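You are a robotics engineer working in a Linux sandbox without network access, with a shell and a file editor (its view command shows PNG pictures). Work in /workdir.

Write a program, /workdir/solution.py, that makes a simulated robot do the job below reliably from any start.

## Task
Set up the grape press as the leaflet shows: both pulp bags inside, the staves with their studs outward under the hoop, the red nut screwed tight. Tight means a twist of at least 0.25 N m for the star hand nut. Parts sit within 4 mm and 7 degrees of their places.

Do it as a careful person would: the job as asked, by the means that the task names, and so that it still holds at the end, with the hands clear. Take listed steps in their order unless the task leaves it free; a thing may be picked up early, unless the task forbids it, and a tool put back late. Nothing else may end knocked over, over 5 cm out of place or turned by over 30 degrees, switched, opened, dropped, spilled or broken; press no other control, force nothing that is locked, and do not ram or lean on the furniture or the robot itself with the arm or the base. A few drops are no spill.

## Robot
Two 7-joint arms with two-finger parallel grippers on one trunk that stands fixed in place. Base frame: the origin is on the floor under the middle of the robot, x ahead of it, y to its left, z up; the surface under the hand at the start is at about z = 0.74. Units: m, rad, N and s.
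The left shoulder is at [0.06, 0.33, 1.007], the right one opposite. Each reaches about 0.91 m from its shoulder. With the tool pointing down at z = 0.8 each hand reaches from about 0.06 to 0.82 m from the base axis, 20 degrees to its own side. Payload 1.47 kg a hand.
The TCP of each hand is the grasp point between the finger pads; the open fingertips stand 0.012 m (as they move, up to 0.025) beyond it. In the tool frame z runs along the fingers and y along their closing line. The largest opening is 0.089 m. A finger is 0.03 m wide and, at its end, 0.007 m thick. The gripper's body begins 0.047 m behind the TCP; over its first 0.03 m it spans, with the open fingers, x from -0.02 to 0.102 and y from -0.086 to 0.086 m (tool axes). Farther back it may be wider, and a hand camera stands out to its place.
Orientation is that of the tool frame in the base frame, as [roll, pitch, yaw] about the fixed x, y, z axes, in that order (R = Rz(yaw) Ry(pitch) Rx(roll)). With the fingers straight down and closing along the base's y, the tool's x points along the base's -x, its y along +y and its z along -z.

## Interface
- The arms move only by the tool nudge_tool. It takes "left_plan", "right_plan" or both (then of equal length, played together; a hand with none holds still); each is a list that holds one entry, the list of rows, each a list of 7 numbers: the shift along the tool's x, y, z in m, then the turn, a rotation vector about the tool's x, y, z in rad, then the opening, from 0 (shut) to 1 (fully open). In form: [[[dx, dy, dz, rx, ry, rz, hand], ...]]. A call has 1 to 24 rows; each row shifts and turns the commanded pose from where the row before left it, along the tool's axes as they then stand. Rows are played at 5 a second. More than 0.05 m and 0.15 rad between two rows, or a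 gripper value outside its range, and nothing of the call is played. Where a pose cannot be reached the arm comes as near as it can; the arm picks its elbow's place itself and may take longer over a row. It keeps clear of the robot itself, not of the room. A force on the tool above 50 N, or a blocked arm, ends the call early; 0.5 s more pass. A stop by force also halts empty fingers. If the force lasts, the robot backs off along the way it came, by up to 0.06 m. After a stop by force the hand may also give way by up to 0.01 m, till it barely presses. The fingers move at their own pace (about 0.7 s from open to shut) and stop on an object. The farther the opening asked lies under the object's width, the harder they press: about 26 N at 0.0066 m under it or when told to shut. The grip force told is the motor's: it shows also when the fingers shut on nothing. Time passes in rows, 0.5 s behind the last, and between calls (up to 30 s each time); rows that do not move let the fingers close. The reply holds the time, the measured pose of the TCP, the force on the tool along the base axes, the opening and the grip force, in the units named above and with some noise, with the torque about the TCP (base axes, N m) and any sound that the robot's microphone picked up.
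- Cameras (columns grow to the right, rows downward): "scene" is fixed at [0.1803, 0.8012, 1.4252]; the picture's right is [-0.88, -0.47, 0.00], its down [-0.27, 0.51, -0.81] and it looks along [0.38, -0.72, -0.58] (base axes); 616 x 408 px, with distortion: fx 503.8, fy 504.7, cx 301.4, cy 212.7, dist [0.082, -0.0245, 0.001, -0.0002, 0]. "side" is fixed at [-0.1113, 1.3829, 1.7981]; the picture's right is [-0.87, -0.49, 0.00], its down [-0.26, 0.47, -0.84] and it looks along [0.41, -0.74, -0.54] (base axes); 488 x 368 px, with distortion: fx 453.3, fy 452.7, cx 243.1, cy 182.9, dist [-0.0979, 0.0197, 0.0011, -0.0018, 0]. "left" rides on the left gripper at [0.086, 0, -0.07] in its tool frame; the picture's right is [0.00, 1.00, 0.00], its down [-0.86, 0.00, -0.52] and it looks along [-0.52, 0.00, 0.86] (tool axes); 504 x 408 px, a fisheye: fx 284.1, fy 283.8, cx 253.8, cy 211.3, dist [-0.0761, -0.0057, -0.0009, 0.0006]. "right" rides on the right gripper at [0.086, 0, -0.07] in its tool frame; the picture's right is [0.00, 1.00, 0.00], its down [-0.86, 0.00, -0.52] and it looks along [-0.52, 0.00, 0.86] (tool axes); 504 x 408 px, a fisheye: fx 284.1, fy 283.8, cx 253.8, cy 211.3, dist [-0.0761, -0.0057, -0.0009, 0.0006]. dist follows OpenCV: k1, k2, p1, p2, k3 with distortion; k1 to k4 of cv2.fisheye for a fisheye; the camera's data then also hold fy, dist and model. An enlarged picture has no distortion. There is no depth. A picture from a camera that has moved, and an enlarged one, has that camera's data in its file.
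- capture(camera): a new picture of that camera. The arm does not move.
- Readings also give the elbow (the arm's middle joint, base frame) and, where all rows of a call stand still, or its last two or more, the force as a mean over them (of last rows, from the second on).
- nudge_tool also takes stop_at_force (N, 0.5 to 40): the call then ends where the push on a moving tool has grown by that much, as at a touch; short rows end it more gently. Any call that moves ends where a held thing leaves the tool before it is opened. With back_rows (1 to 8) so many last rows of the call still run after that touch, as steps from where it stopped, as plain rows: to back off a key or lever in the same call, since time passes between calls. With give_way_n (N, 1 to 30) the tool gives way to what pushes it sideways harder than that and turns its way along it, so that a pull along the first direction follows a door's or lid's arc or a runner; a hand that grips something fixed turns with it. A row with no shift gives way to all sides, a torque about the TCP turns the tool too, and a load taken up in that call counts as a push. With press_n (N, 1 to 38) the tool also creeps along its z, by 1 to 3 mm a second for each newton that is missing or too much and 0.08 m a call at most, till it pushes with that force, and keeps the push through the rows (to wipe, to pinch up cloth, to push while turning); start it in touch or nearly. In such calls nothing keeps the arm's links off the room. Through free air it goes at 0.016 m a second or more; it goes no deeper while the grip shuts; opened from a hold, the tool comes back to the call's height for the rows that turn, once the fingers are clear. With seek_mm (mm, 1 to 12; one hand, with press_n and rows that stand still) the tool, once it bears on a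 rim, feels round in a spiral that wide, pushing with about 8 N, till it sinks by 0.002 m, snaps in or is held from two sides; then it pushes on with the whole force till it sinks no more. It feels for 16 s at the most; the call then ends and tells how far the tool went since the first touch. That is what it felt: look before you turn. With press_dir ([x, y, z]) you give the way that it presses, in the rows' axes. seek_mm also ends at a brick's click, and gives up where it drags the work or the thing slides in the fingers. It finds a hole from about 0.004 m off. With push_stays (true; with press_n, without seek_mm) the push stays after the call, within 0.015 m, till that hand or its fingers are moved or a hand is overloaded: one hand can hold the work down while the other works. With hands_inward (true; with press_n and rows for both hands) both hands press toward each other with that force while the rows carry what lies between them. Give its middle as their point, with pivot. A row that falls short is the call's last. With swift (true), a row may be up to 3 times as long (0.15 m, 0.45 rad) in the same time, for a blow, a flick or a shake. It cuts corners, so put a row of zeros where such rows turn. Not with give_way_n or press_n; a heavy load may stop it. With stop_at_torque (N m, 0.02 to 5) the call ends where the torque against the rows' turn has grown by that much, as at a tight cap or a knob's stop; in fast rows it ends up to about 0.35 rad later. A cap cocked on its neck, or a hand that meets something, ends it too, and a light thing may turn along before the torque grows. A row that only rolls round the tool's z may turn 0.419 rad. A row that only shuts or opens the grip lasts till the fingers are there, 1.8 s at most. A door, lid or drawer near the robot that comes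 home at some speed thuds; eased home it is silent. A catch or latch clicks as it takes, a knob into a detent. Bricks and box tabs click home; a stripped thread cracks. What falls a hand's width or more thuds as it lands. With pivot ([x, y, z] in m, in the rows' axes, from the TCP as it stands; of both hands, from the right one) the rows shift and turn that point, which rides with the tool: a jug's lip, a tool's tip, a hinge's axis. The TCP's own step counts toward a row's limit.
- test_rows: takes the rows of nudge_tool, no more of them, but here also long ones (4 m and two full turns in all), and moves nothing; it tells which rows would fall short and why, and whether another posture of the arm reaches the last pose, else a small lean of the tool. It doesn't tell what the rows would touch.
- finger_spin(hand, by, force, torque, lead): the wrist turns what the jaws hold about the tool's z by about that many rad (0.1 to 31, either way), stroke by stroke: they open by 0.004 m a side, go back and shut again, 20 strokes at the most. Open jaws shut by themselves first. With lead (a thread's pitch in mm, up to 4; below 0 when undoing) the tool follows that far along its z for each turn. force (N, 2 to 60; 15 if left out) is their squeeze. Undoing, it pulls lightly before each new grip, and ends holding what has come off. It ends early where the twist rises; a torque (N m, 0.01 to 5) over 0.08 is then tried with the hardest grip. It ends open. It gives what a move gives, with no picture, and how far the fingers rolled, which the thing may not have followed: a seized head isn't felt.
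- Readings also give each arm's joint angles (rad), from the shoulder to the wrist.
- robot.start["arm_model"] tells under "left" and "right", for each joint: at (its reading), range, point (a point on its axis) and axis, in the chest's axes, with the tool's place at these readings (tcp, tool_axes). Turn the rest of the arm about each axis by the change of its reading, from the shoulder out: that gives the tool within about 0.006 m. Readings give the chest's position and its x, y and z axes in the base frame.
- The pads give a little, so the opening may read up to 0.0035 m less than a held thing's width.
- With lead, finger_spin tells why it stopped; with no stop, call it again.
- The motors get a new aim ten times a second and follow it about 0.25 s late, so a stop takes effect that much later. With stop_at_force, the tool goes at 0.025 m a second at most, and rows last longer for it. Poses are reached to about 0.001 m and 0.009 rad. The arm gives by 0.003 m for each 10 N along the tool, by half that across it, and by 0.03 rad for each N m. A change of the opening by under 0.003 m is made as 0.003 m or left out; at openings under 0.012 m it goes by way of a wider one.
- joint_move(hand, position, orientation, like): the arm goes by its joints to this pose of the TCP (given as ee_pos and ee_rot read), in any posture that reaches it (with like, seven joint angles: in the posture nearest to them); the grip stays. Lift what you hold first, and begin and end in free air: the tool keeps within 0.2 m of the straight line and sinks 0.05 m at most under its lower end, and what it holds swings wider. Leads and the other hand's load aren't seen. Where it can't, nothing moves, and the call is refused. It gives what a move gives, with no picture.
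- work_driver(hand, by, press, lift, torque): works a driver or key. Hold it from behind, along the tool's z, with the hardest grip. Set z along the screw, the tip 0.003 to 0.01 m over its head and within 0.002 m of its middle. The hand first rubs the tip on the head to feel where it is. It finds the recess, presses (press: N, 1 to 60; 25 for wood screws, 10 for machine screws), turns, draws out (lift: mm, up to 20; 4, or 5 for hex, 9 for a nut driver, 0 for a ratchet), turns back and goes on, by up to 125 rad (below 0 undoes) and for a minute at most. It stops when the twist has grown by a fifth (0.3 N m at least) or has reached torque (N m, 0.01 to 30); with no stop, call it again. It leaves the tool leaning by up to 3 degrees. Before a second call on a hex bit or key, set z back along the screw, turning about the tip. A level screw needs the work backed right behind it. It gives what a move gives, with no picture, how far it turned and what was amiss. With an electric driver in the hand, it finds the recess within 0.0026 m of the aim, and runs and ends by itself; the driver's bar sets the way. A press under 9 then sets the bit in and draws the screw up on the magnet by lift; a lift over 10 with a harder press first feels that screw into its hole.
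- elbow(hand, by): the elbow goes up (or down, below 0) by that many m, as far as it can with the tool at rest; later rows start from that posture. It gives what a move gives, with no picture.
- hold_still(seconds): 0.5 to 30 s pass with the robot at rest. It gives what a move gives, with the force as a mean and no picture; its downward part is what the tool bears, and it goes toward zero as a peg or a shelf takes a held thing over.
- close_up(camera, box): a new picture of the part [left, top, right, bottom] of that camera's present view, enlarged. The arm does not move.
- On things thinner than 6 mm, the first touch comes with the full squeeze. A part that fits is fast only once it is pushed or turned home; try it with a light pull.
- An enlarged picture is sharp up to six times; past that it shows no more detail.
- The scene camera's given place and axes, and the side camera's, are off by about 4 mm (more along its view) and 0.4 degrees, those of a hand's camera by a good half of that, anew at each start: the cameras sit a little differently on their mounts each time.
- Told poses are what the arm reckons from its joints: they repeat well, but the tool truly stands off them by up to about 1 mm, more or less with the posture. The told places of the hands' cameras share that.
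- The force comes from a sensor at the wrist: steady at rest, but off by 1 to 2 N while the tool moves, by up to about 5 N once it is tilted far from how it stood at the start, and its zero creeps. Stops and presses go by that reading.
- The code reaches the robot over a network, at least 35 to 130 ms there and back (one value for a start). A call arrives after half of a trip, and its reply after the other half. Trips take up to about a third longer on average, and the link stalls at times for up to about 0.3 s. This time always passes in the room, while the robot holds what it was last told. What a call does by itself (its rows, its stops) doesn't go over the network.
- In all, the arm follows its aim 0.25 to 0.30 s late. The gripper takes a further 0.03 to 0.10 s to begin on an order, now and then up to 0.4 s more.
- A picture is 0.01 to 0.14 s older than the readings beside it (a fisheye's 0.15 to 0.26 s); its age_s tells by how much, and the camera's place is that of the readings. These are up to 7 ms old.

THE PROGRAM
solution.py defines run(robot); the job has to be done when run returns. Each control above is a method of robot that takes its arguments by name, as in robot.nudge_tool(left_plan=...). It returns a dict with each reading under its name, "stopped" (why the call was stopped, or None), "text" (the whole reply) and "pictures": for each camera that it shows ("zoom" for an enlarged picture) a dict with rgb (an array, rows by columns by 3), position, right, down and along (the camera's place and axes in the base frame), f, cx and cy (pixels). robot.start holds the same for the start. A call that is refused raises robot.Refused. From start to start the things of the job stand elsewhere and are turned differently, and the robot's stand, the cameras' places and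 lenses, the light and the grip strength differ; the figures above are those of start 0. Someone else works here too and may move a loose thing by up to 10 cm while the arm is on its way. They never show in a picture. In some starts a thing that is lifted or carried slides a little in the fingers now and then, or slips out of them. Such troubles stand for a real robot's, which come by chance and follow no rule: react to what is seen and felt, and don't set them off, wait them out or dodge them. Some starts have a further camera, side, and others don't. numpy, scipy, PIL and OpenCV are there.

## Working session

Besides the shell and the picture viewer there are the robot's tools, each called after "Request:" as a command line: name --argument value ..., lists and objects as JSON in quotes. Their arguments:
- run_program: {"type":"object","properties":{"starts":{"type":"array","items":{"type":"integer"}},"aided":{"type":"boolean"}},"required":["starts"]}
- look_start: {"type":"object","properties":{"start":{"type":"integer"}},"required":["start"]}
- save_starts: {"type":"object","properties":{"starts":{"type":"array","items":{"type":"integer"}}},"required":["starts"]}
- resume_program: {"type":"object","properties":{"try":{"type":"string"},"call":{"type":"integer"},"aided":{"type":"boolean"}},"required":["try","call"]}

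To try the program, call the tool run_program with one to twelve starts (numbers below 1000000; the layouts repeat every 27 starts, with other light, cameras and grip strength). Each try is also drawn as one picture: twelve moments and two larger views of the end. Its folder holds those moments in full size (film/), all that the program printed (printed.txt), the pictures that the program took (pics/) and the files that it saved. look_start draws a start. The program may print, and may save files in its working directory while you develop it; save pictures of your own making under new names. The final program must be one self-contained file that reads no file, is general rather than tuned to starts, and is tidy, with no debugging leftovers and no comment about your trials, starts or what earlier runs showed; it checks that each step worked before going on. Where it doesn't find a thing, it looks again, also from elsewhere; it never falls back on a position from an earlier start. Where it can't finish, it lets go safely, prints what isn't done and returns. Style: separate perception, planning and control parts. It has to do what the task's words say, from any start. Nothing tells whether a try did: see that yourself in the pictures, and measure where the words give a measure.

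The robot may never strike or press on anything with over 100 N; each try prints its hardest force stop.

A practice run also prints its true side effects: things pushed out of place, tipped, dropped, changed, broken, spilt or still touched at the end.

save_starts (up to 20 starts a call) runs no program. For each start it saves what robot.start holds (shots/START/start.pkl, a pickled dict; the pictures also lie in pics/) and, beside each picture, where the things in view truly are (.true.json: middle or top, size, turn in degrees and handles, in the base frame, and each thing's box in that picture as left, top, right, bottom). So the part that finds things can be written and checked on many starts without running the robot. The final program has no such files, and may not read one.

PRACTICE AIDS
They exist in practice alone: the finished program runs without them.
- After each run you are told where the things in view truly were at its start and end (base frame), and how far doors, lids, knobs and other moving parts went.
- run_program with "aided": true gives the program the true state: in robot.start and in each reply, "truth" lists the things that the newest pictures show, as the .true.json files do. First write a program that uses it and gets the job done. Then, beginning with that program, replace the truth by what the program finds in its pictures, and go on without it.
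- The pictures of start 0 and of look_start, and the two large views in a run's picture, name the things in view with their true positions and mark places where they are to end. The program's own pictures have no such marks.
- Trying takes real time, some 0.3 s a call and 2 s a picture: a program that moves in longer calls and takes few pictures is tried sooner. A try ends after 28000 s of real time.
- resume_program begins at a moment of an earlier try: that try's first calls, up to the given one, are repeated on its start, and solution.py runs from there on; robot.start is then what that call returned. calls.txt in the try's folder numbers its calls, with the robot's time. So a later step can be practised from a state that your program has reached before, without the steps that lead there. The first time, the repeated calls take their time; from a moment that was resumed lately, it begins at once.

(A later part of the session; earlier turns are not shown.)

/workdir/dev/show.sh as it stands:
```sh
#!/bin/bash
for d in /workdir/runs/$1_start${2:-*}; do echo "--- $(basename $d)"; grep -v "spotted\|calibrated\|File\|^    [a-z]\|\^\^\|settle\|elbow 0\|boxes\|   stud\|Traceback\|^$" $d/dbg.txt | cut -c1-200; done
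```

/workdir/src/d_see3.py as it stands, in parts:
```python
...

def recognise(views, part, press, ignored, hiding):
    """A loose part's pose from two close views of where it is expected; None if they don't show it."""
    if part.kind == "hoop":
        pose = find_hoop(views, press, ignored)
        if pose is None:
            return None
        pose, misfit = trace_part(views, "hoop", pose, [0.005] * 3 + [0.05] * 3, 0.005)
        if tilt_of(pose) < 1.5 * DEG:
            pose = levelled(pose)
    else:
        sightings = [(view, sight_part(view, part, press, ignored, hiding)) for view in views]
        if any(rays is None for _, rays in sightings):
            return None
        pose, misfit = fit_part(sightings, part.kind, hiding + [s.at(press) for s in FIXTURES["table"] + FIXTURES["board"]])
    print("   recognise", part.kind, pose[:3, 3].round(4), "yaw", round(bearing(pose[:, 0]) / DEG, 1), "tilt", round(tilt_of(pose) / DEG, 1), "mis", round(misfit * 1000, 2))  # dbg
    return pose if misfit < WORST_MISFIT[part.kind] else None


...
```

```bash
cd /workdir; dev/show.sh 032 | grep -v "again\|TRUTH\|elsewhere\|checkpoint\|lowered\|grip\|put down" | cut -c1-130 | sed 's/recognise //; s/cost.*roll/r/'
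```

```text
--- 032_start100
   twins [(1, np.float64(0.32), np.float64(-0.6)), (179, np.float64(0.63), np.float64(7.5))]
   nut [ 0.7243 -0.454   0.7396] yaw 16.9 tilt 0.0 mis 0.32
[56s #32] take nut right r 0 lean [0, 0] to [ 0.605 -0.02   0.91 ] 0
[70s #38] DROP nut 0.3271235674883947 [ 0.687 -0.321  0.942]
   twins [(0, np.float64(0.26), np.float64(-0.6)), (178, np.float64(0.45), np.float64(6.2))]
   nut [ 0.6801 -0.3323  0.7515] yaw 2.8 tilt 0.0 mis 0.26
[78s #46] take nut right r 0 lean [0, 0] to [ 0.605 -0.02   0.91 ] 0
[91s #52] DROP nut 0.304617600794384 [ 0.661 -0.254  0.939]
   twins [(26, np.float64(0.56), np.float64(-1.6)), (153, np.float64(1.26), np.float64(0.5))]
   nut [ 0.6593 -0.2581  0.7571] yaw 29.0 tilt 26.4 mis 0.56
[99s #60] take nut right r 0 lean [18, 10] to [0.432 0.039 0.74 ] 0
   twins [(1, np.float64(0.5), np.float64(-1.4)), (178, np.float64(0.81), np.float64(6.6))]
   nut [0.4315 0.0387 0.7388] yaw 30.7 tilt 0.0 mis 0.51
[137s #77] take nut left r 0 lean [0, 0] to [ 0.605 -0.02   0.91 ] 0
   twins [(1, np.float64(0.4), np.float64(-1.6)), (179, np.float64(0.92), np.float64(6.6))]
   nut [0.3387 0.0557 0.7388] yaw 27.4 tilt 0.0 mis 0.42
[154s #85] take nut right r 0 lean [0, 0] to [ 0.605 -0.02   0.91 ] 0
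[167s #91] DROP nut 0.23560647035532 [0.372 0.047 0.935]
   twins [(2, np.float64(0.37), np.float64(-0.8)), (178, np.float64(0.76), np.float64(6.8))]
   nut [0.3761 0.2142 0.7395] yaw 36.0 tilt 0.0 mis 0.39
   washer [ 0.8295 -0.3087  0.7394] yaw 3.8 tilt 0.0 mis 0.14
[215s #127] take washer right r 0 lean [16, 16] to [ 0.605 -0.02   0.88 ] 0
[230s #134] DROP washer 0.4164069244137082 [ 0.755 -0.212  0.932]
   washer [ 0.8315 -0.2584  0.7398] yaw 15.3 tilt 0.0 mis 0.02
[239s #142] take washer right r 0 lean [30, 30] to [ 0.44  -0.021  0.74 ] 0
   washer [ 0.4404 -0.0201  0.7396] yaw 6.2 tilt 0.0 mis 0.05
[275s #158] take washer right r 0 lean [0, 0] to [ 0.605 -0.02   0.88 ] 0
[288s #164] DROP washer 0.4014824938875117 [ 0.481 -0.02   0.932]
   washer [ 0.3684 -0.0078  0.7408] yaw -9.3 tilt 0.0 mis 0.54
[296s #172] take washer right r 0 lean [0, 0] to [ 0.605 -0.02   0.88 ] 0
[307s #178] DROP washer 0.13012668856996082 [ 0.368 -0.009  0.933]
   washer [ 0.3745 -0.0195  0.7391] yaw 7.9 tilt 0.0 mis 0.27
   plate [ 0.7215 -0.1987  0.7518] yaw 0.0 tilt 0.0 mis 0.09
[322s #191] take plate right r 0 lean [0, 0] to [ 0.605 -0.02   0.833] 0
[336s #197] DROP plate 0.24410694058976926 [ 0.703 -0.169  0.933]
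   plate [ 0.7028 -0.1687  0.7501] yaw 180.0 tilt 0.0 mis 0.49
[344s #205] take plate right r 0 lean [0, 0] to [ 0.605 -0.02   0.833] 0
[355s #211] DROP plate 0.3255086512022262 [ 0.683 -0.14   0.933]
   plate [ 0.6821 -0.1411  0.751 ] yaw -90.0 tilt 0.0 mis 0.43
ValueError: cannot convert float NaN to integer
real 771 {'nudge_tool': 599, 'joint_move': 18, 'hold_still': 33, 'capture': 36, 'close_up': 53, 'elbow': 20}
--- 032_start104
   twins [(31, np.float64(0.21), np.float64(-0.9)), (149, np.float64(0.9), np.float64(4.7))]
   nut [ 0.707  -0.4199  0.7467] yaw 40.7 tilt 30.7 mis 0.21
[56s #31] take nut right r 0 lean [21, 10] to [0.479 0.046 0.74 ] 0
   twins [(0, np.float64(0.64), np.float64(-1.9)), (171, np.float64(0.92), np.float64(4.4))]
   nut [0.4818 0.0467 0.7382] yaw 3.6 tilt 0.0 mis 0.65
[103s #50] take nut right r 0 lean [0, 0] to [ 0.653 -0.012  0.91 ] 0
   missed [-0.1 -0.  -0.3] [-0.2  0.   0.1]
   twins [(3, np.float64(0.69), np.float64(-3.1)), (168, np.float64(0.98), np.float64(-1.5))]
   nut [0.4539 0.1351 0.738 ] yaw 3.8 tilt 0.0 mis 0.74
[132s #63] take nut right r 0 lean [0, 0] to [ 0.653 -0.012  0.91 ] 0
[147s #70] DROP nut 0.3037896810000638 [0.488 0.111 0.937]
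[170s #91] TROUBLE the nut is not to be found
   washer [ 0.8106 -0.4137  0.7511] yaw 4.5 tilt 42.3 mis 0.06
[185s #104] take washer right r 6 lean [26, 30] to [0.486 0.046 0.74 ] 0
   washer [0.487  0.0473 0.7389] yaw 19.7 tilt 0.0 mis 0.5
[225s #121] take washer right r 0 lean [16, 16] to [ 0.653 -0.012  0.88 ] 0
[238s #127] DROP washer 0.5578977114033402 [0.552 0.023 0.932]
   washer [0.5435 0.0217 0.7515] yaw 0.7 tilt 0.0 mis 0.04
[252s #136] TROUBLE the washer lies where no hand can take it
   plate [ 0.7668 -0.1728  0.7518] yaw -90.0 tilt 0.0 mis 0.14
[299s #149] take plate right r 0 lean [8, 8] to [ 0.653 -0.012  0.833] 0
[312s #155] DROP plate 0.5736126237658864 [ 0.721 -0.108  0.932]
   plate [ 0.72   -0.1067  0.7644] yaw 180.0 tilt 4.0 mis 1.28
   plate [ 0.7212 -0.1078  0.7756] yaw -90.0 tilt 7.3 mis 1.35
[334s #175] TROUBLE the plate is not to be found
   hoop [ 0.6167 -0.2529  0.7602] yaw -0.4 tilt 0.0 mis 0.44
[348s #188] take hoop right r 0 lean [0, 0] to [ 0.653 -0.012  0.845] 0
[360s #194] DROP hoop 0.33277025321154863 [ 0.622 -0.214  0.931]
   hoop [ 0.6253 -0.2211  0.7564] yaw -2.2 tilt 4.1 mis 0.64
[369s #202] take hoop right r 0 lean [4, 0] to [ 0.653 -0.012  0.845] 0
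[380s #208] DROP hoop 0.5695282786255217 [ 0.635 -0.139  0.935]
   hoop [ 0.6375 -0.149   0.7676] yaw -2.6 tilt 7.5 mis 1.2
   hoop [ 0.6413 -0.1527  0.7649] yaw -6.3 tilt 3.0 mis 1.45
   hoop [ 0.6373 -0.1499  0.7677] yaw -2.5 tilt 7.0 mis 1.29
[410s #234] TROUBLE the hoop is not to be found
real 1216 {'nudge_tool': 847, 'joint_move': 70, 'hold_still': 45, 'capture': 51, 'close_up': 55, 'elbow': 8}
--- 032_start70
   twins [(0, np.float64(0.19), np.float64(-0.4)), (180, np.float64(0.65), np.float64(7.8))]
   nut [ 0.7675 -0.1633  0.7517] yaw 37.2 tilt 0.0 mis 0.19
[53s #31] take nut right r 0 lean [10, 10] to [0.483 0.009 0.74 ] 0
   twins [(1, np.float64(0.79), np.float64(-0.0)), (175, np.float64(1.05), np.float64(8.4))]
   nut [0.4843 0.009  0.7402] yaw 1.5 tilt 0.0 mis 0.79
[90s #48] take nut left r 0 lean [0, 0] to [0.655 0.13  0.91 ] 0
[102s #54] DROP nut 0.24044439688845953 [0.513 0.03  0.935]
   twins [(7, np.float64(0.47), np.float64(2.0)), (172, np.float64(0.59), np.float64(2.9))]
   nut [0.5132 0.0265 0.7437] yaw 7.2 tilt 6.7 mis 0.47
[110s #62] take nut left r 0 lean [7, 0] to [0.483 0.009 0.74 ] 0
   twins [(12, np.float64(0.59), np.float64(-0.1)), (166, np.float64(0.83), np.float64(3.0))]
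   nut [0.5141 0.0274 0.7429] yaw 6.9 tilt 11.7 mis 0.59
[122s #69] take nut left r 0 lean [12, 0] to [0.483 0.009 0.74 ] 0
   twins [(12, np.float64(0.62), np.float64(0.7)), (167, np.float64(0.84), np.float64(3.8))]
   nut [0.5146 0.0274 0.7438] yaw 6.9 tilt 11.8 mis 0.62
[140s #77] take nut right r 0 lean [2, 10] to [0.483 0.009 0.74 ] 0
   twins [(10, np.float64(0.62), np.float64(0.7)), (166, np.float64(0.84), np.float64(3.8))]
   nut [0.5139 0.0267 0.7433] yaw 7.2 tilt 9.8 mis 0.62
[158s #85] take nut left r 0 lean [10, 0] to [0.483 0.009 0.74 ] 0
   twins [(12, np.float64(0.63), np.float64(0.6)), (166, np.float64(0.85), np.float64(3.5))]
   nut [0.5141 0.0274 0.7437] yaw 6.8 tilt 12.2 mis 0.63
[176s #93] take nut right r 0 lean [3, 10] to [0.483 0.009 0.74 ] 0
   twins [(13, np.float64(0.63), np.float64(0.4)), (166, np.float64(0.83), np.float64(4.3))]
   nut [0.5144 0.0276 0.7437] yaw 6.9 tilt 12.9 mis 0.63
[198s #102] take nut right r 0 lean [3, 10] to [0.483 0.009 0.74 ] 0
[203s #104] TROUBLE the nut does not stay in the fingers
   washer [ 0.6999 -0.3324  0.7399] yaw -2.2 tilt 0.0 mis 0.19
[220s #117] take washer right r 0 lean [16, 16] to [0.655 0.13  0.88 ] 0
[231s #123] DROP washer 0.20857641949812342 [ 0.692 -0.255  0.932]
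   washer [ 0.6917 -0.2677  0.7523] yaw -0.9 tilt 0.0 mis 0.01
[239s #131] take washer right r 0 lean [16, 16] to [0.655 0.13  0.88 ] 0
[251s #137] DROP washer 0.5561239032110871 [ 0.674 -0.068  0.933]
   washer [ 0.6843 -0.1013  0.7783] yaw -161.5 tilt 88.6 mis 1.09
[279s #163] take washer right r 0 lean [49, 40] to [ 0.49  -0.051  0.74 ] 0
   washer [ 0.6811 -0.0908  0.7696] yaw 109.3 tilt 89.5 mis 1.06
[291s #170] take washer right r 0 lean [40, 40] to [ 0.49  -0.051  0.743] 10
   washer [ 0.4923 -0.0508  0.7406] yaw -2.0 tilt 0.0 mis 0.06
[329s #187] take washer left r 0 lean [0, 0] to [0.655 0.13  0.88 ] 0
[342s #193] DROP washer 0.5306312719372396 [0.573 0.039 0.932]
   washer [0.574  0.0389 0.7526] yaw -2.2 tilt 0.0 mis 0.0
   plate [ 0.7695 -0.0293  0.7515] yaw -90.0 tilt 0.0 mis 0.12
[362s #207] take plate right r 0 lean [16, 16] to [0.655 0.13  0.833] 0
[376s #214] DROP plate 0.4398825661499534 [0.726 0.034 0.932]
   plate [0.7286 0.0383 0.769 ] yaw 0.0 tilt 9.8 mis 1.4
   plate [0.7295 0.0357 0.7667] yaw 0.0 tilt 5.8 mis 1.39
[403s #235] TROUBLE the plate is not to be found
   hoop [ 0.6209 -0.1096  0.7603] yaw 0.7 tilt 0.0 mis 0.45
[420s #249] take hoop left r 0 lean [0, 0] to [0.655 0.13  0.845] 0
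[432s #255] DROP hoop 0.024779135470680735 [ 0.621 -0.11   0.93 ]
   hoop [ 0.6221 -0.1042  0.761 ] yaw 1.5 tilt 0.0 mis 0.51
[450s #266] take hoop left r 0 lean [0, 0] to [0.655 0.13  0.845] 0
[462s #272] DROP hoop 0.00841566085836074 [ 0.621 -0.104  0.93 ]
   hoop [ 0.6219 -0.0981  0.7607] yaw 1.8 tilt 0.0 mis 0.5
[479s #282] take hoop left r 0 lean [0, 0] to [0.655 0.13  0.845] 0
[490s #288] DROP hoop 0.34924659964833377 [ 0.632 -0.022  0.932]
   hoop [ 0.6366 -0.0206  0.7789] yaw -3.0 tilt 17.1 mis 0.87
real 1028 {'nudge_tool': 810, 'joint_move': 34, 'hold_still': 35, 'capture': 44, 'close_up': 66, 'elbow': 15}
```

```bash
cd /workdir; wc -l src/*.py; ls dev; cat mk.sh build.sh
```

```text
   157 src/a_base.py
   137 src/b_kit.py
   352 src/c_see.py
    30 src/d_see2.py
   149 src/d_see2a.py
    33 src/d_see2b.py
   199 src/d_see3.py
   139 src/e_plan.py
   420 src/f_plan2.py
   202 src/g_control.py
   500 src/h_job.py
  2318 total
c1.py
cam.py
data.py
ed.py
fit.py
harness.py
lib.py
m1.py
m2.py
m3.py
m4.py
m5.py
m6.py
m_a.py
m_all.py
m_b.py
m_c.py
m_d.py
m_e.py
m_f.py
m_g.py
m_h.py
m_i.py
mont.py
show.sh
t1.py
t10.py
t11.py
t12.py
t13.py
t14.py
t15.py
t16.py
t17.py
t18.py
t19.py
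t2.py
t20.py
t21.py
t22.py
t23.py
t24.py
t25.py
t26.py
t3.py
t4.py
t5.py
t6.py
t7.py
t8.py
t9.py
x0.py
x1.py
#!/bin/bash
cd /workdir; cat dev/harness.py "$1" > /tmp/main.py; ./build.sh /tmp/main.py
#!/bin/bash
# usage: build.sh main.py [final]
cd /workdir
cat src/[a-y]_*.py "$1" > solution.py
if [ "$2" = final ]; then sed -i '/# dbg$/d' solution.py; fi
python3 -m py_compile solution.py && python3 -m pyflakes solution.py 2>/dev/null
```

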